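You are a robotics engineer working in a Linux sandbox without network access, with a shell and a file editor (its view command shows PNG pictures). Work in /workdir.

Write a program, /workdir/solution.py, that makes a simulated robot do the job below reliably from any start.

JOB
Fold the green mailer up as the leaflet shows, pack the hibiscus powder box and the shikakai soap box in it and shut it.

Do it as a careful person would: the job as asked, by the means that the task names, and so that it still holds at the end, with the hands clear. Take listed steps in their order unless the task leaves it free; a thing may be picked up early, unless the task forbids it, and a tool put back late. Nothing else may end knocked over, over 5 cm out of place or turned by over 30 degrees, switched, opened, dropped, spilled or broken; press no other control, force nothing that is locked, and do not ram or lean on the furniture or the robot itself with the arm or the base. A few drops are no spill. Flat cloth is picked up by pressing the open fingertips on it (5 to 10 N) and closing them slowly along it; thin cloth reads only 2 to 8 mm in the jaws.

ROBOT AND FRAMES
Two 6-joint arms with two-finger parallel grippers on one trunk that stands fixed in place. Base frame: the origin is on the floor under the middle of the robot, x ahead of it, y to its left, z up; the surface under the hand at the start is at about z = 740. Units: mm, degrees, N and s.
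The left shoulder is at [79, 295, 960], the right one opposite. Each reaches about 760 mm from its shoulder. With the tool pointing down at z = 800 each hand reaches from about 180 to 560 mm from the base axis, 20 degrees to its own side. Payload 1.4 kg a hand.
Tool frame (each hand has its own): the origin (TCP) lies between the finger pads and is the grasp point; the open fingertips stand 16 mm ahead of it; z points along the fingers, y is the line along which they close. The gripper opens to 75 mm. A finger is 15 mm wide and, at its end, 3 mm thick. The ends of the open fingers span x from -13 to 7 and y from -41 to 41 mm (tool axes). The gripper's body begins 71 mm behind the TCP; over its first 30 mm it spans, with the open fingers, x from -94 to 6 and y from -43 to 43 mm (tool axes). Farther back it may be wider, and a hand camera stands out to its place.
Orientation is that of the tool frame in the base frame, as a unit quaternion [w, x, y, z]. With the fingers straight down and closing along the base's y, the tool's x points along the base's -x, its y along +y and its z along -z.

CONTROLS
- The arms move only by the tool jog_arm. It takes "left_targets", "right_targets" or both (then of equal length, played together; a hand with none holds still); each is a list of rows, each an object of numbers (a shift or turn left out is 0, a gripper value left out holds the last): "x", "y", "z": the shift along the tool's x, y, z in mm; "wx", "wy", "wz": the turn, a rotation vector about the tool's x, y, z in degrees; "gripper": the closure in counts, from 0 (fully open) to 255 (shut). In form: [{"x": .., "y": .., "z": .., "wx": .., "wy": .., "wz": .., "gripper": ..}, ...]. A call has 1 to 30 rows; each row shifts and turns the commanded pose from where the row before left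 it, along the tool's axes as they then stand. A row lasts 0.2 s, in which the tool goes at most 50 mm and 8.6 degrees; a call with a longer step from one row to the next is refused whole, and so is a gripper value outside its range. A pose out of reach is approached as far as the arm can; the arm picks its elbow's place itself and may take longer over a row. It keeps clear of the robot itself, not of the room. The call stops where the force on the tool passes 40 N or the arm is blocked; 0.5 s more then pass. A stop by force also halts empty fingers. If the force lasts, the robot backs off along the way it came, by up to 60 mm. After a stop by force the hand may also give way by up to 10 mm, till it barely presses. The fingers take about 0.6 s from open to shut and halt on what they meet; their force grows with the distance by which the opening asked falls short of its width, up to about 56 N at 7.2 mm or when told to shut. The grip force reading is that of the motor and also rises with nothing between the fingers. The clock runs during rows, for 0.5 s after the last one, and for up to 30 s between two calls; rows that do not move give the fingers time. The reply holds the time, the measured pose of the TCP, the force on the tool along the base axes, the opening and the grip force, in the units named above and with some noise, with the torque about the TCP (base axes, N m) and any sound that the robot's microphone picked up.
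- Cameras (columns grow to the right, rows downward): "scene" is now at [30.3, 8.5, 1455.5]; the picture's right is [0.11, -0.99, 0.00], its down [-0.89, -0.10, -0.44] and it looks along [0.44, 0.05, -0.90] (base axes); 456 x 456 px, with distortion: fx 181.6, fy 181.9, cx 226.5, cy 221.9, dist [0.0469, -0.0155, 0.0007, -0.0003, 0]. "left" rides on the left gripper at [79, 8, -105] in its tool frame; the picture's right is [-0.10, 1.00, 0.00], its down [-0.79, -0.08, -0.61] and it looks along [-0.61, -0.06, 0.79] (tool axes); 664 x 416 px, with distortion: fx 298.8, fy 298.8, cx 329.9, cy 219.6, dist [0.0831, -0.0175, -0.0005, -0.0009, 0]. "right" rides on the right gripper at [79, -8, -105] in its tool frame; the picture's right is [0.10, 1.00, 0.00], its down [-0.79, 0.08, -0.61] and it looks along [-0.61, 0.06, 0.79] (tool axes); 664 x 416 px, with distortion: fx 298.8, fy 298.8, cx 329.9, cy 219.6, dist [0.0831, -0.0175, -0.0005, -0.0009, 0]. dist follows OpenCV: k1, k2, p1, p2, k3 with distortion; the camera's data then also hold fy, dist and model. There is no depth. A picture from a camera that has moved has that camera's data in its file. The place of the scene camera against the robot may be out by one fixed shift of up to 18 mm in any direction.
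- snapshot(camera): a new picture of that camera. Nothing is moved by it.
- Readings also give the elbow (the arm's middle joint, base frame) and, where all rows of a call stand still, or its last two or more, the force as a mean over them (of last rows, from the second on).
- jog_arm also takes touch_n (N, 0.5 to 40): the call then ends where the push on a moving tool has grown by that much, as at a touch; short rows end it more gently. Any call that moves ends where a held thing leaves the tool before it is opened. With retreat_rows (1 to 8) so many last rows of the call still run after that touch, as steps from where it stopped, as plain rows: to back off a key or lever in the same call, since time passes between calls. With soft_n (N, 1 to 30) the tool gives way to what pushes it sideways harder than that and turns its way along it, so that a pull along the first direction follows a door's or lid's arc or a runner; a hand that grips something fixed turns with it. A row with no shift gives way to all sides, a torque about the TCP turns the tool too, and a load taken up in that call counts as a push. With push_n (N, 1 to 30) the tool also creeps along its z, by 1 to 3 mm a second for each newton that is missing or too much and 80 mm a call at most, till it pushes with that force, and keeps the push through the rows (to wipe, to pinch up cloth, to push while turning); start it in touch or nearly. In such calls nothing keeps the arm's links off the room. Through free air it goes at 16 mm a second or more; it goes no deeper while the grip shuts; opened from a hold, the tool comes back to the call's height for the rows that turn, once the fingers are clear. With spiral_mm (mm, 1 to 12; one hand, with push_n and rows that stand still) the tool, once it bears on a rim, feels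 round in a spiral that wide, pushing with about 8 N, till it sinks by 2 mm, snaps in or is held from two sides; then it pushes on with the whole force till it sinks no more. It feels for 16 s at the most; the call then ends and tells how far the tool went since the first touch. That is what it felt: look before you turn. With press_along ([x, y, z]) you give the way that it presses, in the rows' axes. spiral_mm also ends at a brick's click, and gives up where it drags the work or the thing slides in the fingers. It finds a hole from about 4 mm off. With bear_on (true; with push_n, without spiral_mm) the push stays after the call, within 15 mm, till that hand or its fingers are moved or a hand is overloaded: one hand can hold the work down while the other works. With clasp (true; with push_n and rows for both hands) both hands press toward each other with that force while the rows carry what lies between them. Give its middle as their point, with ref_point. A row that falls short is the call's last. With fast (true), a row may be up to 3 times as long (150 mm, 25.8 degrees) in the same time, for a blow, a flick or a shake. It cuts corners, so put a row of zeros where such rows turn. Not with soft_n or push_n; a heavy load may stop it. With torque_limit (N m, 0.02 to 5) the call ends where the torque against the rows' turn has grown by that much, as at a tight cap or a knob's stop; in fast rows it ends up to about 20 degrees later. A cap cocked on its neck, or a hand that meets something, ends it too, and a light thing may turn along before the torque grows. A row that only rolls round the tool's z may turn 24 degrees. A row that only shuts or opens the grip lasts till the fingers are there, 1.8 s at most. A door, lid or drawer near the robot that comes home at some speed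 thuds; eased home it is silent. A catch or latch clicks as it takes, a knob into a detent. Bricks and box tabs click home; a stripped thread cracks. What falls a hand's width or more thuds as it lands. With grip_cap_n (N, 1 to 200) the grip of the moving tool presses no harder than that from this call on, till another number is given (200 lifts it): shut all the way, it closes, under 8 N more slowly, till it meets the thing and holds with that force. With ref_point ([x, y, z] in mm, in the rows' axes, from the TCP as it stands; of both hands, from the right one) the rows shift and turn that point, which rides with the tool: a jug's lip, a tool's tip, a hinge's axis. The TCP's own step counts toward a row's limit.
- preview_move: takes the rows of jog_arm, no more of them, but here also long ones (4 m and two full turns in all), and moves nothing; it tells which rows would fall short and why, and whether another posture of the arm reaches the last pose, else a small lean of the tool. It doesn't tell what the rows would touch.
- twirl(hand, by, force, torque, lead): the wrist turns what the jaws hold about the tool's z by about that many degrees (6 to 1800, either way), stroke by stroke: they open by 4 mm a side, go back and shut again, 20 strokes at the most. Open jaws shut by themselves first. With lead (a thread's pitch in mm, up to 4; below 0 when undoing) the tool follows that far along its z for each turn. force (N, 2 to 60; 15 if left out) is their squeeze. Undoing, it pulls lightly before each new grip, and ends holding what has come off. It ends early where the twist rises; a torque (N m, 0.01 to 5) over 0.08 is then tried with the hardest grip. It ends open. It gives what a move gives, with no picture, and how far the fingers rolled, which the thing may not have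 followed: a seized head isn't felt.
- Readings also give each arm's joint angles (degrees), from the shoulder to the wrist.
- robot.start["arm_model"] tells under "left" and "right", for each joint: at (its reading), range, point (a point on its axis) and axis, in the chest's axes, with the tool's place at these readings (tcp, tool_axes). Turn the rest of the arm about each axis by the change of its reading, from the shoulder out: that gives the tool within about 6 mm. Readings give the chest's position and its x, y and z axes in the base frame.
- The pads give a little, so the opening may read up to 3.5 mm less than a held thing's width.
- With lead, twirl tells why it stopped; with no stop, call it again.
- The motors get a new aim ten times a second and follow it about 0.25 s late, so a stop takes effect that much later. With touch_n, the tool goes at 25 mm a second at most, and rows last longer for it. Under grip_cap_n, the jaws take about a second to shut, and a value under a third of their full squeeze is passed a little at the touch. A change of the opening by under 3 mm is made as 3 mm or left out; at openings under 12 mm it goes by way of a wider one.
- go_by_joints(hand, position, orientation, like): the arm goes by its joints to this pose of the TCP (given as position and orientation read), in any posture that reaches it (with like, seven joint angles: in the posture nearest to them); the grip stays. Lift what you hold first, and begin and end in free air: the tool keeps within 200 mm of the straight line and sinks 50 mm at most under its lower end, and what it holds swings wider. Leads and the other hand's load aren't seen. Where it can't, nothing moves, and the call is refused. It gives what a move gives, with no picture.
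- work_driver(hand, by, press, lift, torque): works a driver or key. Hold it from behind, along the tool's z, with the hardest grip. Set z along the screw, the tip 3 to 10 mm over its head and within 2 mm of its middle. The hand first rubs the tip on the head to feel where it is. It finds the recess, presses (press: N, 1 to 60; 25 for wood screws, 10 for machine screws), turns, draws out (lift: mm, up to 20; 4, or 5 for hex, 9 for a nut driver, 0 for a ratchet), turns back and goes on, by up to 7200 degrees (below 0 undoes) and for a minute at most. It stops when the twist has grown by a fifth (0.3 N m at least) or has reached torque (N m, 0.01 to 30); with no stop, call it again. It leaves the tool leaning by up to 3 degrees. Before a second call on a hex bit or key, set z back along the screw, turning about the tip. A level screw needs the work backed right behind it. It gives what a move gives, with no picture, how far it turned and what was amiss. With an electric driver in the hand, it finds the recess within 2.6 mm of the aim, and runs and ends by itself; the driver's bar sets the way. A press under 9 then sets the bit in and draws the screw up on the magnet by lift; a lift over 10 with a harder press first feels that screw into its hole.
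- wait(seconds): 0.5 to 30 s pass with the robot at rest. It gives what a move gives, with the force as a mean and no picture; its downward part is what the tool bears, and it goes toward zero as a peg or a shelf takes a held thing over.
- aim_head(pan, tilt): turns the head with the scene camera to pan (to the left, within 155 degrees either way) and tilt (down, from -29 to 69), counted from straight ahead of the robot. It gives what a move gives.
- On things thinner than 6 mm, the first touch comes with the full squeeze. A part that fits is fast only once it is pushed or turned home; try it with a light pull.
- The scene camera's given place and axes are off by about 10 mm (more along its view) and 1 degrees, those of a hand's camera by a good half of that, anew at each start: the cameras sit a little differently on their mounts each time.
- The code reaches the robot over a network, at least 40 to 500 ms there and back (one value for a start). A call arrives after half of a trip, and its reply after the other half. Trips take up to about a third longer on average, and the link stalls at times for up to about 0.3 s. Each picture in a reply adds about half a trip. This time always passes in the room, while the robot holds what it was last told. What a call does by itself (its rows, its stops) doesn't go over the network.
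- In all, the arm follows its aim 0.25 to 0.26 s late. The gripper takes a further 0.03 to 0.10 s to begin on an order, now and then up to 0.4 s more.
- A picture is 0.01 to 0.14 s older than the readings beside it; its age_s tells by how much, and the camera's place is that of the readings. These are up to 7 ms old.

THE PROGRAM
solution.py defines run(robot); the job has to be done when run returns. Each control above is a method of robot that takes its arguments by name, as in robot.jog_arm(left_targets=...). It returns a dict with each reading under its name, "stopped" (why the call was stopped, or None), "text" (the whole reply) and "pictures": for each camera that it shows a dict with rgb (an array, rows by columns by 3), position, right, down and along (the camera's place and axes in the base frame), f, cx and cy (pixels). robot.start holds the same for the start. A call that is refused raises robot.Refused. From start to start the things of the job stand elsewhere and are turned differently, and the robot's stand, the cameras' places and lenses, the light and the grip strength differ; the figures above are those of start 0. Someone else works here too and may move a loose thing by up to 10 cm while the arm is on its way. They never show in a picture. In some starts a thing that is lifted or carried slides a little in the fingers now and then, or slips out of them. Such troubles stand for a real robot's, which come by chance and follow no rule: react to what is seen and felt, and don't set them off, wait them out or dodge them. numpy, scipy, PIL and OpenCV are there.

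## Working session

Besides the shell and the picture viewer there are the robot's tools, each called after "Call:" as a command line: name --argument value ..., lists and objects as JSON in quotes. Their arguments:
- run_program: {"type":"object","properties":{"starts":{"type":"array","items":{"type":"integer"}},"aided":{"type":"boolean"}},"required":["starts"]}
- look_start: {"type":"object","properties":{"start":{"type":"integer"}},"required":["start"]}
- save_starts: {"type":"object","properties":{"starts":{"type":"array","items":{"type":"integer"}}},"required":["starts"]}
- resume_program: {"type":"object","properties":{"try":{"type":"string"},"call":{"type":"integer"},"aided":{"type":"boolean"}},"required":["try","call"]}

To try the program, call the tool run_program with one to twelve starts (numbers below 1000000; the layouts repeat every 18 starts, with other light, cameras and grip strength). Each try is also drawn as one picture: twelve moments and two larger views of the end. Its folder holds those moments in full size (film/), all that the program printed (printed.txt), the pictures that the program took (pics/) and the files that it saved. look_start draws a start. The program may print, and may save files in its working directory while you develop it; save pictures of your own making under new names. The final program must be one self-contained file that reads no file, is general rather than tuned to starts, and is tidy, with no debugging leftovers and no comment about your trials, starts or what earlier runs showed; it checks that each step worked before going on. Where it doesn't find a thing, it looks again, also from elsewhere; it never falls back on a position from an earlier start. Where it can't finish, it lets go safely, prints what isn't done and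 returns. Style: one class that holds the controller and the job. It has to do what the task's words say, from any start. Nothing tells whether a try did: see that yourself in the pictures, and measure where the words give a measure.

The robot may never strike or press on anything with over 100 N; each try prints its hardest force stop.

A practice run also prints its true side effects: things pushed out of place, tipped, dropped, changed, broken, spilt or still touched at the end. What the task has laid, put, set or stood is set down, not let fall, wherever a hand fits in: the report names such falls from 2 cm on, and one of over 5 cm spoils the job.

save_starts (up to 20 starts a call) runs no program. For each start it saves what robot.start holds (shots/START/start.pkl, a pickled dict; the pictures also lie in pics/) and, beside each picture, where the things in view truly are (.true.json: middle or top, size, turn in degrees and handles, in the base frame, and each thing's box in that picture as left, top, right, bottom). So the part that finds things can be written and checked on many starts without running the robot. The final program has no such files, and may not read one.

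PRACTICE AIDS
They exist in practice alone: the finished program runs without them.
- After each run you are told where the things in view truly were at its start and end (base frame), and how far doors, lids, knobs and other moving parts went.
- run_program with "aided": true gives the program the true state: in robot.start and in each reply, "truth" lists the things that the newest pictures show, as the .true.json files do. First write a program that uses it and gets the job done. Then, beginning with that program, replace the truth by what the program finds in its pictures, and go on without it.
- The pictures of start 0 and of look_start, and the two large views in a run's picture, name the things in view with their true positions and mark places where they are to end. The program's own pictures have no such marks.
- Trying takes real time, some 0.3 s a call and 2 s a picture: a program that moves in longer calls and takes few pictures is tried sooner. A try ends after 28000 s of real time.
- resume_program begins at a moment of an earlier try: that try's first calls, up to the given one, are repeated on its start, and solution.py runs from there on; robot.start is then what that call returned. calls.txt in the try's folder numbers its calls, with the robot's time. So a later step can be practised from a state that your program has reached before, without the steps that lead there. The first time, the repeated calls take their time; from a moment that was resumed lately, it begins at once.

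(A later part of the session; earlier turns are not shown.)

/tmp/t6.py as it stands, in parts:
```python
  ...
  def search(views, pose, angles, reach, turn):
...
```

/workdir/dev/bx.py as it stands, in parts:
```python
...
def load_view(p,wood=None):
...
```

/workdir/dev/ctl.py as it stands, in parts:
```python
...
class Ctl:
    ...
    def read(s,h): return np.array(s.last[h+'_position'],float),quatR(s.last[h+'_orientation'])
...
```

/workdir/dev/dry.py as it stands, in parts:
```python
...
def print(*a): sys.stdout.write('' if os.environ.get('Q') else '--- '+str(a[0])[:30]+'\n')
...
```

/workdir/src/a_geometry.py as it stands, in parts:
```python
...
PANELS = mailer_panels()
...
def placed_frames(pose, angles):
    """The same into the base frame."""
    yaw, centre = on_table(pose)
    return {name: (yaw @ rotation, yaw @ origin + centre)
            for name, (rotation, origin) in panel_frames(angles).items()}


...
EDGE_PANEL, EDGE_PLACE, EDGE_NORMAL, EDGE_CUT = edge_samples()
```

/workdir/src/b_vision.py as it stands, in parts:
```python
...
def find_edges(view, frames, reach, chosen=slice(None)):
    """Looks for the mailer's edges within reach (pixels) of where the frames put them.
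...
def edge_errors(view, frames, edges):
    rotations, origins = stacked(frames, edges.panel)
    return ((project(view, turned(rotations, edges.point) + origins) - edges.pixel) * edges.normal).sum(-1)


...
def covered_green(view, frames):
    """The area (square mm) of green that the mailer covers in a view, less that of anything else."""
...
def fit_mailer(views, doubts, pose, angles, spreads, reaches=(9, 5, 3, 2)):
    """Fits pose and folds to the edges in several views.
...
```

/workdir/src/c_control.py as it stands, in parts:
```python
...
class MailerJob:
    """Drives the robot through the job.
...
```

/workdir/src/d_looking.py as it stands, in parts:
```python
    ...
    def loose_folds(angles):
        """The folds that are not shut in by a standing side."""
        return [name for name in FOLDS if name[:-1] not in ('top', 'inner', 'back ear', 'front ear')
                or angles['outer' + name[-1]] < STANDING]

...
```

```bash
cd /workdir; sed -n 95,260p src/b_vision.py
```

```text
    nearest, number = np.full(directions.shape[:-1], np.inf), np.full(directions.shape[:-1], -1)
    for index, (rotation, shift) in enumerate(frames.values()):
        start, along = (origin - shift) @ rotation, directions @ rotation
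        reach = (np.sign(start[2]) * CARD / 2 - start[2]) / (along[..., 2] + 1e-9)
        hit = (reach > 0) & (reach < nearest) & (panel_at(start + reach[..., None] * along) == index)
        nearest, number = np.where(hit, reach, nearest), np.where(hit, index, number)
    return number


def search_pose(views, pose, angles, reach, turn):
    """The pose near a guess at which the mailer's silhouette covers most green and least wood."""
    points = face_points(angles)
    scores = [card_score(view) for view in views]
    for step in (20, 7, 2.5):
        shifts = np.arange(-(reach // step), reach // step + 1) * step
        turns = np.arange(-(turn * 2.5 // step), turn * 2.5 // step + 1) * step / 2.5
        poses = pose + np.stack(np.meshgrid(shifts, shifts, turns), -1).reshape(-1, 3)
        total = np.zeros(len(poses))
        for view, score in zip(views, scores):
            scale = view.focal[0] / norm(view.place - on_table(pose)[1])
            score = cv2.GaussianBlur(score, (0, 0), max(0.3 * step * scale, 0.5))
            for part in np.array_split(np.arange(len(poses)), len(poses) // 2000 + 1):
                pixels = project(view, placed(points, poses[part]))
                tiles = np.clip((pixels - pixels[:, :1]) // (20 * scale) + 32, 0, 63).astype(int) @ [1, 64]
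                tiles += 64 * 64 * np.arange(len(part))[:, None]
                total[part] += (at_pixels(score, pixels, 0) / np.bincount(tiles.ravel())[tiles]).sum(1)
        pose, reach, turn = poses[np.argmax(total)], 1.3 * step, 0.52 * step
    return pose


def find_edges(view, frames, reach, chosen=slice(None)):
    """Looks for the mailer's edges within reach (pixels) of where the frames put them.

    Against the room an edge is a step from green; against more card only a cut edge shows, as a
    brown line. Gives those found, and how many were expected.
    """
    panel, place, outward = EDGE_PANEL[chosen], EDGE_PLACE[chosen], EDGE_NORMAL[chosen]
    rotations, origins = stacked(frames, panel)
    middle, outward, face = turned(rotations, place) + origins, turned(rotations, outward), rotations[..., 2]
    facing = ((view.place - middle) * face).sum(-1)
    rim = middle + face * np.sign(facing)[:, None] * CARD / 2
    pixel = project(view, rim)
    normal = unit(project(view, rim + np.cross(outward, face)) - pixel) @ [[0, -1], [1, 0]]
    normal *= np.sign(((project(view, rim + outward) - pixel) * normal).sum(-1))[:, None]
    cut_width = ((project(view, 2 * middle - rim) - pixel) * normal).sum(-1)
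    probes = pixel + normal * np.array([-2.5 + 0 * facing, np.maximum(cut_width, 0) + 3])[..., None]
    inside, outside = first_panel(view.place, sight_lines(view, probes), frames)
    line = (outside >= 0) & EDGE_CUT[chosen] & (cut_width > 0.7)
    usable = ((inside == panel) & ((outside < 0) | line) & ((rim - view.place) @ view.axes[:, 2] > 60)
              & (at_pixels(view.hidden, probes, 1).sum(0) == 0))
    panel, place, pixel, normal, line, cut_width, facing = (
        a[usable] for a in (panel, place, pixel, normal, line, cut_width, facing))
    pixel = pixel + normal * (line * cut_width / 2)[:, None]
    offsets = np.arange(-reach - 4, reach + 4.1, 0.5)
    path = pixel[:, None] + normal[:, None] * offsets[:, None]
    red = map_coordinates(view.red, [path[..., 1], path[..., 0]], order=1, mode='nearest')
    before, here, after = red[:, 2:-14], red[:, 8:-8], red[:, 14:-2]
    step = (np.minimum(after, -0.1) - before) * (before < GREEN_BELOW - 0.06) * (after > GREEN_BELOW + 0.06)
    ridge = (here - np.maximum(red[:, :-16], red[:, 16:])) * (red[:, :-16] < GREEN_BELOW)
    sharp = red[:, 10:-6] - red[:, 6:-10]
    strength = np.where(line[:, None], ridge, np.where(step > 0.2, sharp, 0))
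    best = np.argmax(strength * (1 - 0.4 * abs(offsets[8:-8]) / reach), 1)
    rows = np.arange(len(best))
    window = red[rows[:, None], best[:, None] + np.arange(4, 13)]
    low, high = window.min(1, keepdims=True), window.max(1, keepdims=True)
    level = (window - low) / (high - low + 1e-6)
    fine = np.where(line, (level**2 @ np.arange(-2, 2.1, 0.5)) / ((level**2).sum(1) + 1e-6),
                    0.5 * (4.5 - level.sum(1)))
    found = pixel + normal * (offsets[best + 8] + fine)[:, None]
    seen = (strength[rows, best] > 0.09) & (at_pixels(view.hidden, found + 3 * normal, 1) == 0)
    point = place + Z * (~line * np.sign(facing) * CARD / 2)[:, None]
    return Edges(panel[seen], point[seen], normal[seen], found[seen], len(seen))


def edge_errors(view, frames, edges):
    rotations, origins = stacked(frames, edges.panel)
    return ((project(view, turned(rotations, edges.point) + origins) - edges.pixel) * edges.normal).sum(-1)


def nudged(view, error):
    """The view with its camera shifted and turned a little."""
    return view._replace(place=view.place + error[:3], axes=from_vector(error[3:]) @ view.axes)


def search_turn(view, pose):
    """The view with its camera turned so that the flat blank covers most green and least wood."""
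    rays, turn = placed(face_points({}), pose) - view.place, np.zeros(3)
    for step, count in ((3, 3), (1, 2)):
        turns = turn + step * np.array(list(product(range(-count, count + 1), repeat=3)))
        pixels = project(view, view.place + rays @ from_vector(turns))
        score = cv2.GaussianBlur(card_score(view), (0, 0), 1.5 * step)
        turn = turns[np.argmax(at_pixels(score, pixels, 0) @ norm(rays)**-2)]
    return nudged(view, np.r_[0, 0, 0, turn])


def carried_by(name):
    """A panel and all that hang on it."""
    names = [name]
    for other in FOLDS:
        if PANELS[other].parent in names:
            names.append(other)
    return names


def covered_green(view, frames):
    """The area (square mm) of green that the mailer covers in a view, less that of anything else."""
    mask = np.zeros(view.red.shape, np.uint8)
    for name, (rotation, origin) in frames.items():
        outline = PANELS[name].outline @ rotation[:, :2].T + origin
        if np.all((outline - view.place) @ view.axes[:, 2] > 20):
            cv2.fillPoly(mask, [np.int32(project(view, outline) * 8)], 1, shift=3)
    red = view.red[::3, ::3][(mask > view.hidden)[::3, ::3]]
    pixel = 3 * norm(frames['base'][1] - view.place) / view.focal[0]
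    return (np.sum(red < GREEN_BELOW) - np.sum(red > GREEN_BELOW + 0.1)) * pixel**2


def scan_folds(views, pose, angles, names, candidates):
    """The angles of a chain of folds that explain the pictures best; they are kept unless clearly beaten."""
    chosen = np.isin(EDGE_PANEL, [list(PANELS).index(name) for name in carried_by(names[0])])
    candidates = np.r_[[[angles[name] for name in names]], candidates]
    scores = -0.08 * norm(candidates - candidates[0])
    scores[0] += 4
    for i, candidate in enumerate(candidates):
        frames = placed_frames(pose, {**angles, **dict(zip(names, candidate))})
        for view in views:
            edges = find_edges(view, frames, 3, chosen)
            support = np.exp(-np.square(edge_errors(view, frames, edges) / 2.5)).sum()
            scores[i] += support - 0.3 * edges.expected + covered_green(view, frames) / 120
    return {**angles, **dict(zip(names, candidates[np.argmax(scores)]))}


def fit_mailer(views, doubts, pose, angles, spreads, reaches=(9, 5, 3, 2)):
    """Fits pose and folds to the edges in several views.

    doubts: how far each camera may be off (mm, degrees); spreads: how far each free fold may be.
    The fit's share is the part of the expected edges that was found.
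    """
    free = list(spreads)
    scale = np.r_[15, 15, 6, list(spreads.values()), np.repeat(doubts, 3)]
    first_view = 3 + len(free)

    def state(x):
        x = x * scale
        folds = {**angles, **{name: angles[name] + change for name, change in zip(free, x[3:])}}
        return pose + x[:3], folds, [nudged(v, e) for v, e in zip(views, x[first_view:].reshape(-1, 6))]

    def errors(x):
        where, folds, cameras = state(x)
        frames = placed_frames(where, folds)
        return np.concatenate([edge_errors(v, frames, e) for v, e in zip(cameras, edges)])

    x = np.zeros(len(scale))
    for reach in reaches:
        where, folds, cameras = state(x)
        edges = [find_edges(view, placed_frames(where, folds), reach) for view in cameras]
        error = errors(x)
        slope = np.stack([(errors(x + 0.02 * e) - error) / 0.02 for e in np.eye(len(x))], -1)
        change = np.zeros(len(x))
        for tolerance in np.geomspace(reach, max(0.7, reach / 4), 5):
            weight = 0.7 / (1 + np.square((error + slope @ change) / tolerance))**2
            weight /= max(1, tolerance**2)
            change = -np.linalg.solve(slope.T @ (slope * weight[:, None]) + np.eye(len(x)),
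                                      slope.T @ (weight * error) + x)
        x = x + change
    where, folds, cameras = state(x)
    frames = placed_frames(where, folds)
```

```bash
cd /workdir; cat dev/devwrap.py; cat dev/s.sh; ls runs/110_start308 | head -30; ls runs/110_start308/v | tail -20
```

```text
# ======================= development wrapper (not part of the program) =======================
import pickle, time, os, traceback, re
np.set_printoptions(precision=1, suppress=True, linewidth=220)
TN={'front wall':'front','back wall':'back','lid':'lid','tuck flap':'tuck'}
for _a,_b in (('right','R'),('left','L')):
    TN.update({_a+' outer wall':'outer'+_b,_a+' wall top':'top'+_b,_a+' inner wall':'inner'+_b,_a+' back ear':'back ear'+_b,_a+' front ear':'front ear'+_b,_a+' lid wing':'wing'+_b})
def sh(n): return n.replace('back ear','be').replace('front ear','fe').replace('outer','o').replace('inner','i').replace('top','t').replace('wing','w')
def fm(v,d=0): return ','.join(f'%.{d}f'%a for a in v)
class Spy:
    def __init__(s,robot,job): s.r=robot; s.job=job; s.Refused=robot.Refused; s.start=robot.start
    def __getattr__(s,name):
        def f(**kw):
            r=getattr(s.r,name)(**kw); j=s.job; j.calls+=1; j.take_truth(r)
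            odd=[l for l in r['text'].splitlines() if not re.match(r'(time|left_|right_|chest|head pan|left joints|right joints|heard: click|stops so far)',l)]
            if odd and name!='snapshot': j.log('TEXT',' | '.join(odd)[:400])
            if name=='snapshot': j.last_pic=(kw['camera'],r['pictures'][kw['camera']])
            return r
        return f
class Dev(MailerJob):
    def __init__(s,robot):
        s.calls=0; s.tang={}; s.tpose=None; s.tbox={}; s.shown={}; s.t0=time.time(); s.npic=0
        MailerJob.__init__(s,Spy(robot,s))
    def log(s,*a): open('trace.txt','a').write(' '.join(map(str,(s.calls,*a)))+'\n')
    def take_truth(s,r):
        piv={}
        for t in r.get('truth') or []:
            n=TN.get(t['name'][13:])
            if n: s.tang[n]=t['now']; piv[n]=t['pivot']
            if t['name'].endswith(' box'): s.tbox[t['name']]=np.array([*t['centre'],t['yaw'],t.get('tilt',0)])
            if t['name']=='green mailer': s.tpose=np.array([*t['centre'][:2],t['yaw']]); s.tlift=(t['centre'][2]-741,t['tilt'])
    def off(s):
        if s.tpose is None or s.pose is None: return ''
        d=s.tpose-s.pose; return 'mv'+fm([*(spin(Z,-s.pose[2])@[*d[:2],0])[:2]*[s.flip,1],wrap(d[2])*s.flip],1)+(' lift%.0f,%.0f'%s.tlift if max(s.tlift)>1 else '')
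    def play(s,hand,rows,cap=None):
        try: MailerJob.play(s,hand,rows,cap)
        finally:
            if rows and s.pose is not None:
                ch={n:round(a) for n,a in s.tang.items() if abs(a-s.shown.get(n,0))>1.5}; s.shown.update({n:s.tang[n] for n in ch}); r=s.reading; o=f'{hand[0]} n{len(rows)}'
                if hand in s.goal and norm(s.reached(hand)-s.goal[hand].place)<40: o+=f" g{fm(s.goal[hand].place)} e{fm(s.reached(hand)-s.goal[hand].place)} F{fm(spin(Z,-s.pose[2])@r[hand+'_wrist_force']*[s.flip,1,1])} op{r[hand+'_opening']:.1f}/{r[hand+'_gripper_force']:.0f}"
                else: o+=' fly '+fm(r[hand+'_position'])+' e%.0f'%norm(s.measured(hand)[0]-s.aim[hand][0])
                s.log(o,s.off(),' '.join(f'{sh(n)}={a}' for n,a in s.mirrored(ch).items()),'CLICK'*('heard: click' in r['text']),r['stopped'] or '')
    def view(s,camera):
        v=MailerJob.view(s,camera); os.makedirs('v',exist_ok=True)
        pickle.dump(dict(cam=camera,pic=s.last_pic[1],read={k:a for k,a in s.reading.items() if k!='pictures'},x=s.errors,scene=s.scene_camera,pose=s.pose,angles=s.angles,tpose=s.tpose,tang=dict(s.tang),tbox=dict(s.tbox),locked=set(s.clicked)),open(f'v/{s.calls:04d}.pkl','wb')); return v
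    def read_folds(s,views,pose):
        f=MailerJob.read_folds(s,views,pose); s.share=max(f.share,s.share); return f
    def look(s,*hands):
        if s.script is not None: return
        t=time.time(); s.share=0; MailerJob.look(s,*hands)
        s.log('LOOK %.2f %.0fs'%(s.share,time.time()-t),fm(s.pose),s.off(),' '.join(f'{sh(n)}={a:.0f}'+(f'/{s.tang[n]:.0f}' if n in s.tang and abs(s.tang[n]-a)>2 else '') for n,a in s.angles.items() if abs(a)>2 or abs(s.tang.get(n,0))>2))
    def locate_box(s,name):
        MailerJob.locate_box(s,name); s.log('BOX',name[:4],fm(s.boxes[name]),'true',fm(s.tbox.get(name,[])))
    def save(s,name):
        d={k:v for k,v in s.__dict__.items() if k not in('robot','reading','last_pic')}; d['room']=tuple(s.room) if s.room else None; d['goal']={}
        pickle.dump(d,open(f'state_{s.calls}.pkl','wb')); s.log('SAVE',name,'t%.0f real%.0f'%(s.reading['time'],time.time()-s.t0))
    def load_state(s,run,call):
        s.__dict__.update(pickle.load(open(f'/workdir/runs/{run}/state_{call}.pkl','rb'))); s.moving=FOLDS; s.room=Room(*s.room); s.t0=time.time(); s.clicked=s.__dict__.pop('locked',s.clicked)
    def prepare(s,stage):
        t=time.time(); v=MailerJob.prepare(s,stage); sc=s.rehearse(v)[0]
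        s.log('PREP',stage.title[4:18],fm(s.pose),v.flip,v.worker,'leeway %.0f'%s.leeway(sc,s.pose[None])[0],'%.0fs'%(time.time()-t)); s.save('prepared'); return v
    def course(s,cost,toll):
        tc,path=MailerJob.course(s,cost,toll); s.log('COURSE',fm(path[0]),'->',fm(path[-1]),'cost %.0f togo %.0f'%(at_poses(cost,path[-1:])[0],at_poses(tc,path[:1])[0])); return tc,path
    def attempt(s,stage):
        if s.RESUME and s.FIRST:
            if s.FIRST not in stage.title: return
            s.FIRST=None
        if not stage.done(): s.save(stage.title)
        if s.STOP and s.STOP in stage.title: raise Setback('dev stop')
        MailerJob.attempt(s,stage)
    def call(s,control,**kw):
        try: MailerJob.call(s,control,**kw)
        except Setback as e: s.log('SETBACK',e); raise
    def require(s,c,trouble):
        if s.script is None and not c: s.log('SETBACK',trouble)
        MailerJob.require(s,c,trouble)
    def dwell(s,seconds):
        MailerJob.dwell(s,seconds)
        if s.script is None and s.RESUME and seconds>=20: s.robot.snapshot(camera='scene'); s.log('DWELL',*[f'{sh(n)}={a:.1f}' for n,a in s.mirrored(s.tang).items() if n in('back','lid','tuck','front')])
    def glance(s): MailerJob.glance(s); s.log('GLANCE',fm(s.pose),s.off())
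    def begin(s):
        if s.RESUME:
            s.load_state(*s.RESUME[:2])
            if len(s.RESUME)>2:
                s.calls=s.RESUME[2]; s.aim={h:s.measured(h) for h in SIDE}; s.take_truth(s.reading); s.pose=s.tpose.copy(); s.angles={**s.angles,**s.tang}; s.recover(); s.glance(); s.look()
            return s.stages(min((1,-1),key=s.swing_cost) if s.angles['back']<30 else 1)
        st=MailerJob.begin(s); s.log('CAL',fm(s.pose),s.off(),*[fm(e,1) for e in s.errors.values()]); return st
    RESUME=None; STOP=None; FIRST=None
def _logged(n):
    def f(s,*a,**k):
        if s.script is None: s.log('>',n,*[x if isinstance(x,str) else fm(x) for x in a if isinstance(x,str) or isinstance(x,np.ndarray) and x.shape==(3,) and n in('put','pick')])
        return getattr(MailerJob,n)(s,*a,**k)
    return f
for _n in 'pry take_edge hold_down hold_front push_ear nudge_back crease_side roll_side seat_side crease_flap squeeze_flap carry drag park put pick draw_box slide_aside lift_wing recover'.split(): setattr(Dev,_n,_logged(_n))
def main(robot,table={},stop=None):
    t=robot.start['time']; Dev.RESUME=None; Dev.STOP=stop
    if t>0: Dev.RESUME,Dev.FIRST,Dev.STOP=table[min(table,key=lambda k:abs(k-t))]
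    s=Dev(robot)
    try: s.do()
    except Exception: s.log(traceback.format_exc()); print('CRASH',traceback.format_exc()[-300:])
    s.log('END real%.0f'%(time.time()-s.t0),'rss',__import__('resource').getrusage(0).ru_maxrss//1024,'cpu%.0f'%time.process_time())
# sh dev/s.sh run_startK [from] [to]: summary ; with F=1 all lines
cd /workdir; awk -v a=${2:-0} -v b=${3:-99999} '$1>=a && $1<=b || !($1 ~ /^[0-9]+$/)' runs/$1/trace.txt | { [ -n "$F" ] && cat || grep -v '^[0-9]* [lr] n'; } | grep -v "TEXT stops so far: [0-9]*\(, the hardest at [0-9]* N\)\?$" | sed -e 's/ oR=90 tR=82 iR=98 beR=90 feR=90/ [R]/; s/ oL=90 tL=82 iL=98 beL=90 feL=90/ [L]/; s/front=/f=/; s/back=/b=/' | cut -c1-${W:-170}
calls.txt
film
film.png
pics
printed.txt
solution.py
state_110.pkl
state_149.pkl
state_165.pkl
state_194.pkl
state_230.pkl
state_269.pkl
state_285.pkl
state_324.pkl
state_325.pkl
state_363.pkl
state_379.pkl
state_40.pkl
state_460.pkl
state_476.pkl
state_547.pkl
state_562.pkl
state_593.pkl
state_594.pkl
state_621.pkl
state_622.pkl
state_670.pkl
state_686.pkl
state_734.pkl
state_750.pkl
0937.pkl
0941.pkl
0945.pkl
0949.pkl
0951.pkl
0953.pkl
0955.pkl
0959.pkl
0961.pkl
0965.pkl
0967.pkl
0971.pkl
0973.pkl
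0977.pkl
0979.pkl
0981.pkl
0985.pkl
0987.pkl
0989.pkl
0993.pkl
```

```bash
cd /workdir; F=1 W=170 sh dev/s.sh 110_start308 776 840 | head -80; ls runs/110_start308/v | awk '$1>="0775" && $1<="0790"'; cat dev/bx.py | head -30; cat dev/off.py | head -40
```

```text
777 l n18 fly 396,-6,925 e4 mv3.4,-3.5,-0.3   
778 LOOK 0.79 8s 461,-25,-68 mv2.7,-3.7,-0.4 f=90 b=89 tuck=42 oR=90 tR=82/79 iR=98/100 beR=90 feR=90 wR=92 oL=89 tL=82 iL=98 beL=90 feL=90 wL=94
779 r n11 g-42,-57,113 e1,-2,-8 F0,-1,-1 op30.0/0 mv2.7,-3.7,-0.4   
780 r n15 fly 239,-282,1034 e4 mv2.7,-3.7,-0.4   
781 l n8 fly 458,-3,1016 e5 mv2.7,-3.7,-0.4   
783 l n19 fly 423,150,912 e6 mv2.7,-3.7,-0.4   
784 LOOK 0.67 3s 460,-24,-68 mv0.9,-2.4,-0.2 f=89 b=89 tuck=123/43 oR=89 tR=82/79 iR=98/100 beR=90 feR=90 wR=92 [L] wL=95
784 > squeeze_flap tuck
785 l n16 g20,45,228 e3,4,-3 F2,-2,-1 op54.8/0 mv-3.9,-1.1,1.8   
787 l n1 g20,44,199 e2,2,-2 F2,-1,0 op54.8/0 mv-3.9,-1.1,1.8   
788 l n1 g20,44,199 e0,-1,-2 F1,1,-1 op54.8/0 mv-3.9,-1.1,1.8   
789 l n1 g20,44,199 e-2,0,3 F5,-4,-2 op54.8/0 mv-3.9,-1.1,1.8   
790 l n1 g20,44,199 e0,2,2 F-2,2,2 op54.8/0 mv-3.9,-1.1,1.8   
791 l n8 g20,44,180 e1,-1,2 F-4,3,1 op54.8/0 mv-3.9,-1.1,1.8   
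792 l n14 g20,42,154 e14,-5,-16 F4,-4,-0 op40.0/0 mv-4.4,-2.4,0.8 tuck=38  
793 l n4 g20,45,146 e11,-4,-7 F1,-0,1 op32.6/3 mv-8.7,-5.2,-1.2 lid=-3  
794 l n3 g20,45,158 e12,-7,-17 F3,-3,-1 op32.2/0 mv-8.3,-6.2,-2.2 tuck=34  
795 l n2 g20,35,156 e12,-6,-17 F-4,5,2 op32.2/1 mv-8.0,-7.1,-2.2 lid=3  
796 l n3 g20,24,152 e14,-6,-18 F0,2,2 op32.2/1 mv-7.8,-10.2,-2.2 b=91 lid=8 tuck=36  
797 l n3 g20,14,148 e13,-6,-16 F-2,3,2 op32.2/1 mv-9.1,-15.1,-3.2 lid=12 tuck=38  
798 l n3 g20,5,143 e10,-5,-15 F1,1,4 op32.2/2 mv-11.9,-21.6,-3.2 lid=16 tuck=42  
799 l n3 g20,-4,136 e8,-2,-11 F-1,2,2 op32.6/3 mv-11.9,-21.6,-3.2 lid=22  
800 l n3 g20,-11,129 e7,-3,-7 F-1,3,3 op32.2/0 mv-13.5,-25.5,-2.2 lid=27 tuck=44  
801 l n3 g20,-18,120 e6,-2,-5 F1,1,5 op32.2/1 mv-13.2,-26.4,-2.2 lid=34  
802 l n3 g20,-24,111 e3,-1,-2 F1,-1,4 op32.2/2 mv-15.0,-27.1,-2.2 lid=40 tuck=46  
803 l n3 g20,-29,102 e1,-1,1 F2,1,6 op32.6/2 mv-16.3,-26.6,-2.2 lid=47  
804 l n3 g20,-33,92 e0,-1,-1 F1,-1,5 op32.2/2 mv-19.3,-24.5,-2.2 lid=57 tuck=42  
805 r n16 g-45,13,150 e-2,-1,-0 F-1,-1,0 op0.0/43 mv-19.3,-24.5,-2.2   
806 r n2 g-45,-6,108 e-2,-1,-4 F-0,4,1 op0.0/43 mv-19.3,-24.5,-2.2   
807 r n1 g-45,-6,108 e-1,-1,-2 F-1,1,-1 op0.0/43 mv-19.3,-24.5,-2.2   
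808 r n1 g-45,-6,108 e1,0,0 F-1,0,-1 op0.0/43 mv-19.3,-24.5,-2.2   
809 r n1 g-45,-6,108 e-1,1,1 F-1,3,-0 op0.0/43 mv-19.3,-24.5,-2.2   
810 r n7 g-45,-12,95 e1,5,1 F-2,6,1 op0.0/43 mv-19.3,-24.5,-2.2   
811 l n22 g55,-57,141 e-1,1,-1 F-1,-0,-1 op41.4/0 mv-19.3,-24.5,-2.2 lid=51 tuck=28  
812 r n13 g-45,-18,64 e-1,29,21 F1,2,6 op0.0/43 mv-18.9,-25.5,-2.2 tuck=30  
813 r n5 g-46,11,82 e-3,12,-6 F2,-3,6 op0.0/43 mv-18.9,-25.5,-2.2 lid=49 tuck=34  
816 r n40 g-49,23,90 e-1,1,-3 F1,-6,-1 op0.0/43 mv-17.1,-40.9,2.8 lid=34  
817 r n2 g-50,23,147 e1,2,-2 F1,-7,-2 op0.0/43 mv-17.1,-40.9,2.8   
818 l n14 fly 536,154,966 e4 mv93.8,56.2,19.8 lift81,27 wR=87 tuck=-2  
820 r n4 fly 569,-133,966 e5 mv93.4,57.2,19.8 lift80,26   
822 l n11 fly 236,289,1033 e5 mv272.4,-104.9,-47.2 lift153,35   
823 r n14 fly 240,-286,1035 e5 mv273.0,-103.6,-48.2 lift151,34 lid=31  
825 l n18 fly 475,186,948 e52 mv-57.6,220.5,-160.4 lift105,77 lid=38  
827 r n12 fly 483,15,942 e4 mv-56.6,220.5,-160.4 lift105,77   
829 l n18 fly 236,288,1032 e5 mv47.6,-86.2,-83.4 lift111,11 lid=4 wR=68 tuck=1  
830 r n12 fly 240,-285,1035 e4 mv47.6,-86.2,-84.4 lift111,11   
832 l n6 fly 299,129,982 e7 mv-129.1,241.1,-175.9 lift60,27 wR=65  
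833 SETBACK there is no place to look from
833 > recover
834 l n7 fly 235,286,1032 e3 mv-104.8,79.5,-143.9 lift112,11 b=90 wR=64  
837 l n17 fly 424,186,960 e101 mv82.8,96.8,-45.9 lift81,60 tR=95 lid=24 iR=85 tuck=4  
838 SETBACK there is no place to look from
838 > recover
839 l n18 fly 231,288,1030 e8 mv-48.8,117.1,-143.9 lift148,17 lid=5 wR=76  
0776.pkl
0778.pkl
0782.pkl
0784.pkl
0786.pkl
exec(open('/workdir/dev/off.py').read())
def load_view(p,wood=None):
    d=pickle.load(open(p,'rb')); cam=d['cam']; pic=d['pic']; r=d['read']
    def meas(h):
        w,x,y,z=r[h+'_orientation']; return np.array(r[h+'_position'],float),Rotation.from_quat([x,y,z,w]).as_matrix()
    qs={h:inverse(h,*meas(h))[0] for h in SIDE}
    arms=[]
    for h in SIDE:
        tcp,tool=true_pose(h,d['x'][h],qs[h]); arms.append(arm_balls(forward(h,qs[h])._replace(tcp=tcp,tool=tool),r[h+'_opening']))
    if cam=='scene':
        given=nearest_rotation(np.transpose([pic[k] for k in('right','down','along')])); axes,place=d['scene'] or (given,np.array(pic['position'],float))
    else: axes,place=camera_pose(cam,d['x'][cam],qs[cam])
    return d,make_view(pic,axes,place,arms,USUAL_WOOD if wood is None else wood)
def undist(d):
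    p=d['pic']; m=np.array([[p['f'],0,p['cx']],[0,p['fy'],p['cy']],[0,0,1]]); return cv2.undistort(p['rgb'],m,np.array(p['dist'],float))
"""offline job object from a saved state"""
import glob,pickle,time,sys
exec(''.join(open(f).read() for f in sorted(glob.glob('/workdir/src/[a-f]_*.py'))))
np.set_printoptions(precision=1,suppress=True,linewidth=220)
class Fake:
    class Refused(Exception): pass
    def __init__(s):
        s.start={'text':'','stopped':None}
        for h in SIDE:
            c=forward(h,REST); s.start.update({h+'_position':c.tcp,h+'_orientation':np.roll(Rotation.from_matrix(c.tool).as_quat(),1),h+'_opening':0,h+'_gripper_force':0})
def job(path):
    j=MailerJob(Fake()); d=pickle.load(open(path,'rb')); j.__dict__.update({k:d[k] for k in('errors','pose','angles','boxes','packed','scene_camera')}); j.room=Room(*d['room']); return j
def explain(j,script,pose,rigid=ARM_BALLS,thr=8):
    poses=np.array([pose],float); yaw,centre=on_table(poses); resting={h:j.balls(h,REST[None],0) for h in SIDE}; arms=dict(resting); worst={}
    for i,m in enumerate(script):
        if m.tcp is None: arms[m.hand]=resting[m.hand]; continue
        q,margin,cmd=j.postures(m,poses); chain=forward(m.hand,q)._replace(tcp=centre+yaw@m.tcp,tool=yaw@m.tool); balls=arms[m.hand]=arm_balls(chain,m.opening)
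        own=(balls[:,:rigid]-centre[:,None])@yaw; card=panel_cuboids(panel_frames(m.angles))
        apart=norm(balls[:,:BULKY_BALLS,None]-arms[OTHER[m.hand]][:,None,:BULKY_BALLS])-RADII[:BULKY_BALLS]-RADII[:BULKY_BALLS,None]
        jn=np.minimum(q-LIMITS[:,0],LIMITS[:,1]-q)[0].argmin()+1
        v={f'joint{jn}':margin[0],'cmd':joint_margin(cmd)[0]+5,'room':j.room_gap(balls,RADII)[0],'trunk':(cuboid_gap(balls,TRUNK)-RADII).min(),'card':(cuboid_gap(own,card)-RADII[:rigid]).min(),'table':(own[...,2]-RADII[:rigid]).min(),'arms':min(apart[:,:ARM_BALLS].min(),apart[...,:ARM_BALLS].min()),'cardlee':j.card_leeway(m.angles,poses)[0]}
        if m.place[2]<6: v['support']=on_map(j.room.support,centre+yaw@m.place)[0]
        for k,a in v.items():
            if a<worst.get(k,(thr*(1 if k[0]=='j' or k in('cmd','cardlee') else 3),))[0]: worst[k]=(round(a),i,m.hand[0],m.place.round().astype(int).tolist())
    return worst
```

```bash
cd /workdir; cat > /tmp/t1.py <<'E'
exec(open('/workdir/dev/bx.py').read())
ims=[];vs=[]
for n in (776,778,782,784):
    d,v=load_view(f'/workdir/runs/110_start308/v/{n:04d}.pkl'); vs.append(v); ims.append(d['pic']['rgb'])
cv2.imwrite('/tmp/a.png',np.vstack([np.hstack(ims[:2]),np.hstack(ims[2:])])[...,::-1])
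pose,angles=d['pose'],d['angles']
for views in (vs[:2],vs[2:]):
    spreads={name:4 for name in MailerJob.loose_folds(angles) if angles[name]!=0}
    fit=fit_mailer(views,[(1,.2)]*2,pose,angles,spreads,(9,5,3)); print(fit.share,fit.pose,fit.angles['tuck'],fit.angles['lid'])
    chosen=np.isin(EDGE_PANEL,[list(PANELS).index('tuck')])
    for t in range(0,125,8):
        fr=placed_frames(fit.pose,{**fit.angles,'tuck':t}); o=[]
        for view in fit.views:
            e=find_edges(view,fr,3,chosen); o.append((round(np.exp(-np.square(edge_errors(view,fr,e)/2.5)).sum(),1),e.expected,round(covered_green(view,fr)/120,1)))
        print(t,o,round(sum(a-0.3*b+c for a,b,c in o),1))
E
python3 /tmp/t1.py
```

```text
0.7845744680851063 [461.5 -25.2 -68.4] 42.22123805642726 0.0
0 [(np.float64(0.0), 45, np.float64(175.1)), (np.float64(3.4), 31, np.float64(224.3))] 380.0
8 [(np.float64(1.9), 45, np.float64(188.2)), (np.float64(2.3), 31, np.float64(224.4))] 394.0
16 [(np.float64(2.0), 44, np.float64(196.5)), (np.float64(1.0), 31, np.float64(225.3))] 402.3
24 [(np.float64(3.2), 38, np.float64(196.2)), (np.float64(0.8), 30, np.float64(226.1))] 405.9
32 [(np.float64(0.0), 0, np.float64(197.9)), (np.float64(2.7), 29, np.float64(228.2))] 420.1
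40 [(np.float64(29.7), 62, np.float64(203.5)), (np.float64(12.8), 29, np.float64(237.4))] 456.1
48 [(np.float64(19.4), 65, np.float64(197.4)), (np.float64(2.9), 29, np.float64(237.7))] 429.2
56 [(np.float64(16.7), 66, np.float64(191.8)), (np.float64(0.5), 29, np.float64(219.2))] 399.7
64 [(np.float64(16.1), 70, np.float64(188.9)), (np.float64(0.0), 28, np.float64(201.4))] 377.0
72 [(np.float64(15.8), 73, np.float64(187.2)), (np.float64(0.0), 0, np.float64(186.7))] 367.8
80 [(np.float64(16.7), 76, np.float64(187.9)), (np.float64(1.3), 50, np.float64(184.5))] 352.6
88 [(np.float64(16.8), 76, np.float64(189.3)), (np.float64(0.9), 49, np.float64(183.9))] 353.4
96 [(np.float64(16.7), 60, np.float64(191.4)), (np.float64(1.2), 49, np.float64(184.3))] 360.9
104 [(np.float64(16.8), 58, np.float64(194.7)), (np.float64(1.3), 47, np.float64(185.1))] 366.4
112 [(np.float64(16.5), 54, np.float64(197.0)), (np.float64(2.7), 44, np.float64(186.1))] 372.9
120 [(np.float64(18.9), 52, np.float64(198.5)), (np.float64(5.0), 42, np.float64(186.1))] 380.3
0.6245353159851301 [459.9 -24.5 -68.2] 42.63196632320548 0.0
0 [(np.float64(2.1), 23, np.float64(221.6)), (np.float64(0.0), 12, np.float64(248.3))] 461.5
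8 [(np.float64(1.2), 21, np.float64(226.2)), (np.float64(0.3), 13, np.float64(253.5))] 471.0
16 [(np.float64(2.0), 22, np.float64(228.6)), (np.float64(0.0), 12, np.float64(260.1))] 480.5
24 [(np.float64(0.3), 23, np.float64(226.8)), (np.float64(0.0), 13, np.float64(272.6))] 488.9
32 [(np.float64(1.2), 24, np.float64(223.6)), (np.float64(0.7), 20, np.float64(292.8))] 505.1
40 [(np.float64(0.0), 0, np.float64(237.6)), (np.float64(0.9), 18, np.float64(313.9))] 547.0
48 [(np.float64(3.2), 76, np.float64(237.8)), (np.float64(8.3), 45, np.float64(323.7))] 536.7
56 [(np.float64(2.6), 75, np.float64(235.2)), (np.float64(7.6), 52, np.float64(319.5))] 526.8
64 [(np.float64(2.1), 74, np.float64(233.1)), (np.float64(8.0), 52, np.float64(317.7))] 523.1
72 [(np.float64(3.0), 75, np.float64(232.2)), (np.float64(8.9), 57, np.float64(317.0))] 521.5
80 [(np.float64(4.1), 75, np.float64(232.5)), (np.float64(9.8), 58, np.float64(317.4))] 523.9
88 [(np.float64(5.6), 75, np.float64(234.4)), (np.float64(11.5), 61, np.float64(318.3))] 529.0
96 [(np.float64(7.1), 74, np.float64(236.3)), (np.float64(13.2), 64, np.float64(319.5))] 534.7
104 [(np.float64(8.7), 69, np.float64(237.5)), (np.float64(16.4), 48, np.float64(321.0))] 548.5
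112 [(np.float64(11.7), 44, np.float64(237.7)), (np.float64(18.6), 49, np.float64(323.3))] 563.4
120 [(np.float64(10.4), 43, np.float64(237.7)), (np.float64(24.4), 49, np.float64(325.9))] 570.8
```

View /tmp/a.png

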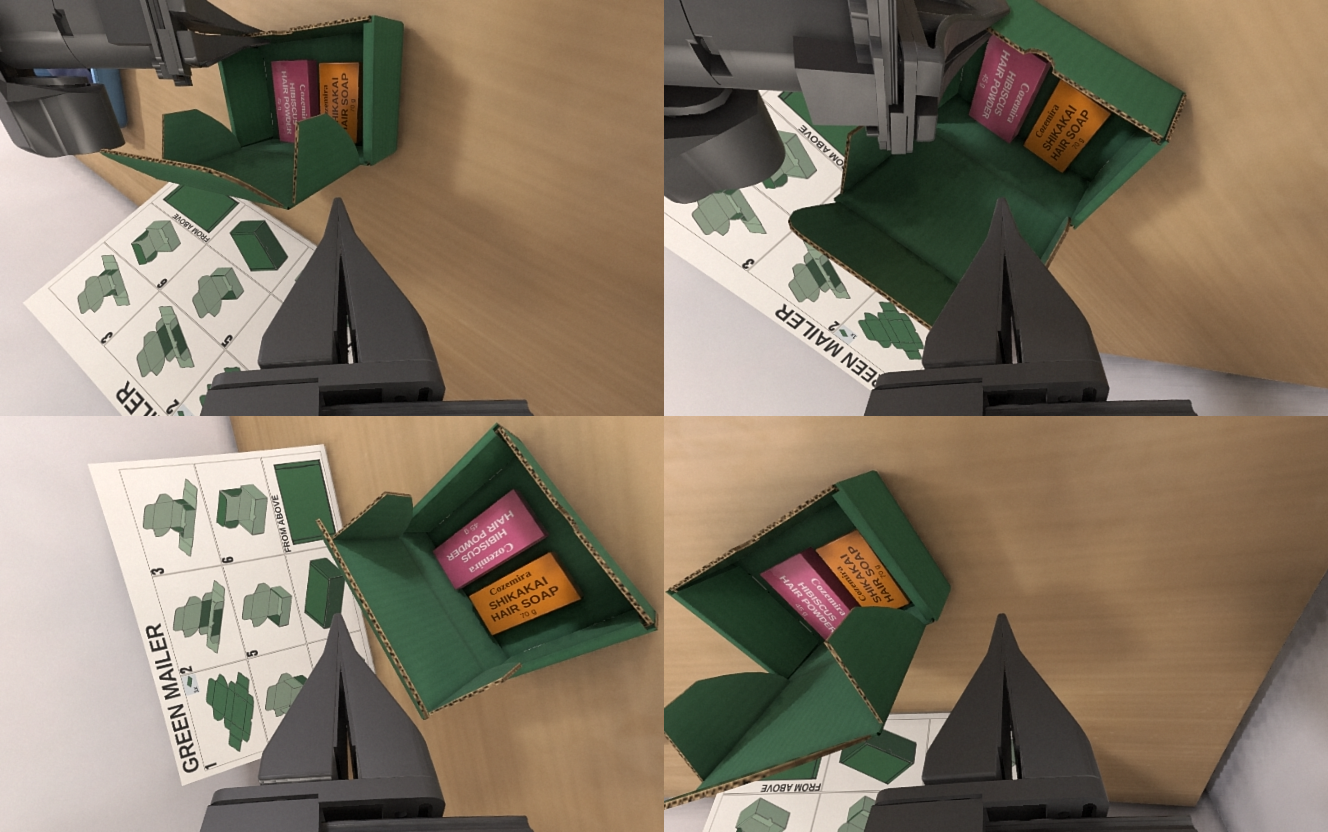

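```bash
cd /workdir; cat > /tmp/t2.py <<'E'
import glob,re,collections
mx=collections.defaultdict(list)
for f in sorted(glob.glob('runs/1[01][0-9]_start*/trace.txt')+glob.glob('runs/09[5-9]_start*/trace.txt')):
    L=open(f).read().splitlines()
    for l in L:
        if ' LOOK ' in l:
            for n,a,b in re.findall(r'(\w+)=(-?\d+)(?:/(-?\d+))?',l):
                mx[n].append((int(b or a),int(a),f.split('/')[1],l.split()[0]))
    for i,l in enumerate(L):
        if '> squeeze_flap tuck' in l:
            rows=[m for m in L[i+1:i+40] if re.match(r'\d+ [lr] n\d+ g',m)]
            # the squeeze's last move is the one at 138 degrees
            k=[j for j,m in enumerate(rows) if re.search(r' n[3-5] g20,',m) and float(re.search(r'op([\d.]+)',m)[1])<36]
            if k:
                m=rows[k[0]]; print(f.split('/')[1],m[:100], '|', [x[x.find('tuck'):][:8] for x in rows[:k[0]+1] if 'tuck' in x][-1:])
for n,v in mx.items():
    v.sort(reverse=True); print(n,v[:3], 'worst',sorted(v,key=lambda t:-abs(t[0]-t[1]))[:3])
E
python3 /tmp/t2.py | cut -c1-260
```

```text
096_start101 842 l n4 g20,45,146 e5,-13,4 F2,-2,3 op33.8/0 mv0.0,-0.1,-0.6 tuck=128   | ['tuck=128']
096_start113 1060 l n4 g20,46,147 e4,-13,-4 F2,-1,3 op31.5/1 mv-0.3,3.2,0.2 tuck=137   | ['tuck=137']
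096_start115 878 r n4 g20,46,147 e6,-11,2 F1,-2,3 op33.0/1 mv4.4,-9.2,0.2 tuck=131   | ['tuck=131']
096_start33 933 l n4 g20,46,146 e6,-11,5 F0,0,4 op32.8/1 mv-3.8,-5.3,0.1 tuck=130   | ['tuck=130']
096_start34 929 l n4 g20,45,146 e5,-12,1 F1,-0,3 op31.9/3 mv1.1,9.9,-0.3 tuck=131   | ['tuck=131']
096_start35 882 l n4 g20,46,146 e2,-17,5 F5,-4,6 op34.8/14 mv4.8,8.5,1.5 lid=14   | ['tuck=115']
096_start54 783 l n4 g20,45,146 e6,-12,3 F0,-1,3 op32.8/1 mv6.0,0.4,0.4 tuck=131   | ['tuck=131']
096_start56 814 l n4 g20,45,146 e6,-10,-1 F-1,-1,3 op33.0/1 mv4.3,-5.4,0.3 tuck=134   | ['tuck=134']
096_start64 824 r n4 g20,44,146 e3,-11,-1 F-0,-1,3 op32.2/1 mv3.3,-10.9,1.6 tuck=133   | ['tuck=133']
096_start75 879 l n4 g20,44,146 e4,-12,1 F-0,-1,4 op33.1/0 mv-1.2,12.3,-0.5 tuck=131   | ['tuck=131']
096_start98 974 l n4 g20,42,146 e5,-8,-4 F2,-2,3 op34.2/0 mv6.3,-6.8,-0.3 tuck=138   | ['tuck=138']
097_start116 985 l n4 g20,45,146 e5,-8,-1 F0,-0,2 op32.6/0 mv6.8,-1.8,-0.1 tuck=137   | ['tuck=137']
097_start117 805 r n4 g20,43,146 e5,-11,4 F0,-1,4 op31.1/2 mv-2.6,9.4,-0.4 tuck=130   | ['tuck=130']
097_start118 713 r n4 g20,45,146 e4,-10,1 F0,-2,3 op31.6/2 mv6.7,-18.0,0.1 tuck=134   | ['tuck=134']
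097_start119 836 l n4 g20,44,146 e1,-10,-1 F4,-4,5 op31.2/4 mv-0.3,23.8,-0.3 tuck=122   | ['tuck=122']
097_start121 846 l n4 g20,45,146 e4,-12,5 F1,-1,2 op34.1/0 mv0.8,-4.6,-0.4 tuck=128  stopped in row 4 (left hand) | ['tuck=128']
097_start121 878 l n4 g20,39,146 e6,-7,1 F1,-1,3 op31.7/2 mv-0.4,-5.7,0.5 tuck=135   | ['tuck=135']
097_start122 748 l n4 g20,46,146 e3,-16,-7 F1,-2,3 op32.7/1 mv-4.6,6.4,-0.0 lid=10 tuck=136   | ['tuck=136']
097_start123 916 l n4 g20,44,146 e5,-10,2 F1,-2,3 op33.1/0 mv-5.0,0.3,0.6 tuck=133   | ['tuck=133']
097_start125 741 l n4 g20,43,146 e6,-12,-6 F1,-2,2 op32.9/0 mv3.8,-2.1,0.0 tuck=138   | ['tuck=138']
097_start30 910 l n4 g20,45,146 e5,-11,-5 F2,-1,3 op33.9/0 mv3.2,4.8,-0.8 lid=4 tuck=138   | ['tuck=138']
097_start35 727 l n4 g20,41,146 e6,-10,1 F2,-2,3 op32.5/1 mv0.9,-3.1,0.2 tuck=133   | ['tuck=133']
103_start120 942 l n4 g20,45,146 e4,-12,-3 F0,-1,3 op33.2/1 mv1.3,8.9,-0.2 tuck=135   | ['tuck=135']
103_start124 827 l n4 g20,46,147 e5,-16,-4 F-0,-1,4 op32.8/1 mv2.4,10.5,0.4 lid=9 tuck=133   | ['tuck=133']
103_start216 803 l n4 g20,43,146 e9,-11,-1 F3,-3,3 op32.8/1 mv6.6,3.9,-0.4 tuck=134   | ['tuck=134']
103_start248 761 r n4 g20,44,146 e6,-12,-3 F1,-0,4 op32.9/0 mv-1.5,7.0,-0.3 tuck=135   | ['tuck=135']
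103_start249 971 l n4 g20,45,146 e5,-12,4 F1,-1,3 op32.8/2 mv-3.4,-4.9,-0.2 tuck=130   | ['tuck=130']
103_start251 735 l n4 g20,46,146 e4,-11,-7 F1,-0,2 op33.3/1 mv4.1,-5.2,-0.8 lid=3 tuck=139   | ['tuck=139']
103_start251 772 r n4 g20,3,128 e-2,-3,1 F0,-1,0 op32.6/0 mv-1.8,4.9,1.0 lid=36 tuck=129   | ['tuck=129']
103_start251 810 r n4 g20,-18,103 e-3,-2,4 F0,-2,1 op34.6/0 mv-2.4,11.5,3.9 lid=56 tuck=116   | ['tuck=116']
103_start251 849 r n4 g20,-18,103 e-1,-1,3 F1,-2,1 op34.7/1 mv-3.1,10.6,3.7 tuck=118   | ['tuck=118']
103_start256 792 r n4 g20,42,146 e5,-12,-1 F2,-1,4 op33.1/1 mv1.2,-6.1,-0.1 tuck=135   | ['tuck=135']
103_start262 832 r n4 g20,47,147 e7,-13,2 F1,-2,3 op32.3/0 mv4.2,-17.4,-0.1 tuck=133   | ['tuck=133']
103_start269 730 l n4 g20,43,146 e6,-12,5 F-1,2,5 op33.0/1 mv5.9,-3.6,0.1 tuck=128   | ['tuck=128']
103_start271 744 r n4 g20,45,146 e7,-11,2 F3,-1,4 op32.6/1 mv-0.2,-7.6,0.8 tuck=131   | ['tuck=131']
103_start277 1101 r n4 g20,43,146 e5,-11,3 F-1,-1,3 op32.9/1 mv3.6,-9.9,0.1 tuck=130   | ['tuck=130']
103_start278 880 l n4 g20,44,146 e5,-13,-4 F1,-2,2 op33.0/1 mv5.5,-3.5,-0.5 tuck=136   | ['tuck=136']
107_start251 761 l n4 g20,45,146 e6,-10,-1 F1,-1,3 op33.4/1 mv6.2,-3.3,-0.1 tuck=134   | ['tuck=134']
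107_start300 847 l n4 g20,44,146 e5,-10,2 F1,-1,4 op32.2/1 mv2.5,7.1,-1.1 tuck=132   | ['tuck=132']
107_start301 814 r n4 g20,45,146 e6,-12,4 F2,-1,4 op34.0/1 mv3.3,-4.6,0.4 tuck=126   | ['tuck=126']
107_start302 790 l n4 g20,44,146 e6,-13,-4 F2,-2,4 op32.4/2 mv-0.5,4.0,0.0 tuck=136   | ['tuck=136']
107_start303 942 l n4 g20,45,146 e6,-11,4 F1,-1,3 op33.1/2 mv-4.1,-6.4,0.2 tuck=129   | ['tuck=129']
107_start304 1026 l n4 g20,40,146 e9,-13,-0 F1,-1,4 op32.8/1 mv1.2,2.0,-0.5 tuck=134   | ['tuck=134']
107_start305 744 l n4 g20,44,146 e5,-11,-6 F1,-3,3 op33.2/0 mv5.1,-3.9,-0.4 tuck=138   | ['tuck=138']
107_start306 792 l n4 g20,46,146 e8,-11,-1 F1,-2,3 op32.1/2 mv6.6,1.5,-0.0 tuck=134   | ['tuck=134']
107_start310 926 r n4 g20,45,146 e6,-11,1 F2,-2,4 op32.5/1 mv-2.5,-1.2,0.2 tuck=132   | ['tuck=132']
110_start307 798 r n4 g20,43,146 e6,-9,-1 F1,-2,3 op33.1/1 mv1.0,-8.4,-0.2 tuck=135   | ['tuck=135']
110_start308 793 l n4 g20,45,146 e11,-4,-7 F1,-0,1 op32.6/3 mv-8.7,-5.2,-1.2 lid=-3   | ['tuck=38 ']
110_start309 940 l n4 g20,46,147 e6,-11,5 F0,-1,5 op32.9/2 mv0.8,11.0,-0.3 tuck=128   | ['tuck=128']
110_start311 1125 l n4 g20,43,146 e5,-11,-0 F1,-1,3 op32.9/0 mv-2.6,2.2,0.6 tuck=133   | ['tuck=133']
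110_start312 874 l n4 g20,46,146 e0,-12,-3 F-0,-2,4 op33.1/1 mv4.4,2.0,0.0 lid=6 tuck=135   | ['tuck=135']
110_start313 887 r n4 g20,44,146 e3,-10,-4 F1,-1,3 op31.2/1 mv4.2,-9.8,-0.4 tuck=139   | ['tuck=139']
110_start314 885 l n4 g20,45,146 e5,-12,1 F1,-1,4 op33.1/1 mv5.6,-3.4,-0.8 tuck=132   | ['tuck=132']
110_start315 817 r n4 g20,43,146 e8,-11,1 F2,-2,2 op31.5/0 mv-1.7,5.3,0.1 tuck=134   | ['tuck=134']
110_start316 814 r n4 g20,45,146 e6,-12,1 F1,-2,3 op32.0/1 mv5.1,-15.7,0.6 tuck=132   | ['tuck=132']
110_start317 856 l n4 g20,45,146 e6,-12,-2 F0,-1,3 op33.4/1 mv0.6,0.5,-0.1 tuck=133   | ['tuck=133']
110_start319 830 l n4 g20,44,146 e4,-10,-2 F1,-1,4 op33.0/1 mv1.5,-5.4,0.2 tuck=134   | ['tuck=134']
front [(91, 91, '110_start319', '686'), (91, 91, '110_start317', '882'), (91, 91, '110_start317', '719')] worst [(89, 93, '107_start303', '598'), (89, 93, '097_start123', '751'), (89, 85, '096_start98', '960')]
feR [(100, 103, '107_start302', '308'), (100, 100, '110_start311', '608'), (100, 100, '107_start305', '292')] worst [(0, 92, '097_start123', '75'), (0, 63, '097_start123', '96'), (-9, 35, '096_start98', '221')]
wR [(135, 94, '096_start35', '929'), (96, 96, '110_start315', '726'), (96, 96, '107_start302', '818')] worst [(135, 94, '096_start35', '929'), (94, 100, '097_start119', '821'), (93, 99, '096_start101', '829')]
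feL [(101, 101, '096_start33', '516'), (100, 100, '110_start314', '469'), (100, 100, '110_start314', '429')] worst [(-8, 8, '096_start56', '265'), (-9, 0, '110_start315', '188'), (-9, 0, '110_start315', '184')]
back [(92, 92, '103_start278', '906'), (92, 92, '103_start124', '856'), (91, 97, '103_start120', '970')] worst [(91, 97, '103_start120', '970'), (78, 84, '110_start319', '258'), (81, 86, '107_start302', '227')]
beR [(91, 91, '110_start316', '343'), (91, 91, '110_start316', '252'), (91, 91, '097_start118', '300')] worst [(90, 86, '096_start98', '607'), (90, 86, '096_start98', '593'), (86, 90, '108_start307', '787')]
beL [(91, 91, '097_start123', '526'), (91, 91, '097_start123', '508'), (91, 91, '097_start116', '571')] worst [(88, 92, '107_start303', '535'), (90, 87, '096_start35', '539'), (90, 87, '096_start35', '524')]
iR [(104, 98, '096_start98', '607'), (104, 98, '096_start98', '593'), (103, 98, '103_start262', '861')] worst [(17, 49, '103_start249', '584'), (17, 48, '103_start249', '606'), (17, 47, '103_start249', '597')]
oR [(92, 92, '110_start308', '593'), (92, 92, '110_start307', '581'), (92, 92, '107_start305', '701')] worst [(60, 50, '097_start124', '522'), (90, 83, '107_start306', '783'), (90, 83, '107_start306', '500')]
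tR [(82, 82, '110_start319', '857'), (82, 82, '110_start319', '821'), (82, 82, '110_start319', '815')] worst [(32, 96, '108_start307', '764'), (32, 90, '108_start307', '472'), (52, 24, '103_start249', '584')]
wL [(103, 103, '096_start35', '867'), (102, 102, '096_start35', '929'), (102, 102, '096_start35', '911')] worst [(94, 99, '107_start301', '799'), (5, 0, '103_start262', '732'), (5, 0, '103_start262', '713')]
iL [(103, 98, '096_start35', '539'), (103, 98, '096_start35', '524'), (98, 98, '110_start319', '857')] worst [(55, 70, '103_start262', '555'), (55, 65, '103_start262', '570'), (103, 98, '096_start35', '539')]
oL [(92, 92, '110_start317', '647'), (92, 92, '103_start278', '763'), (92, 92, '097_start118', '551')] worst [(90, 83, '110_start316', '674'), (90, 83, '110_start312', '736'), (90, 83, '103_start271', '624')]
tL [(85, 82, '110_start313', '916'), (85, 82, '110_start313', '878'), (85, 82, '110_start313', '872')] worst [(53, 40, '103_start262', '555'), (53, 46, '103_start262', '570'), (76, 82, '096_start35', '539')]
tuck [(100, 103, '103_start251', '800'), (100, 100, '103_start251', '921'), (100, 100, '103_start251', '911')] worst [(43, 123, '110_start308', '784'), (99, 89, '096_start35', '911'), (100, 96, '103_start251', '762')]
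lid [(91, 91, '110_start319', '857'), (91, 91, '110_start317', '882'), (91, 91, '110_start315', '845')] worst [(91, 88, '107_start304', '1055'), (3, 0, '103_start262', '234'), (3, 0, '103_start262', '221')]
```

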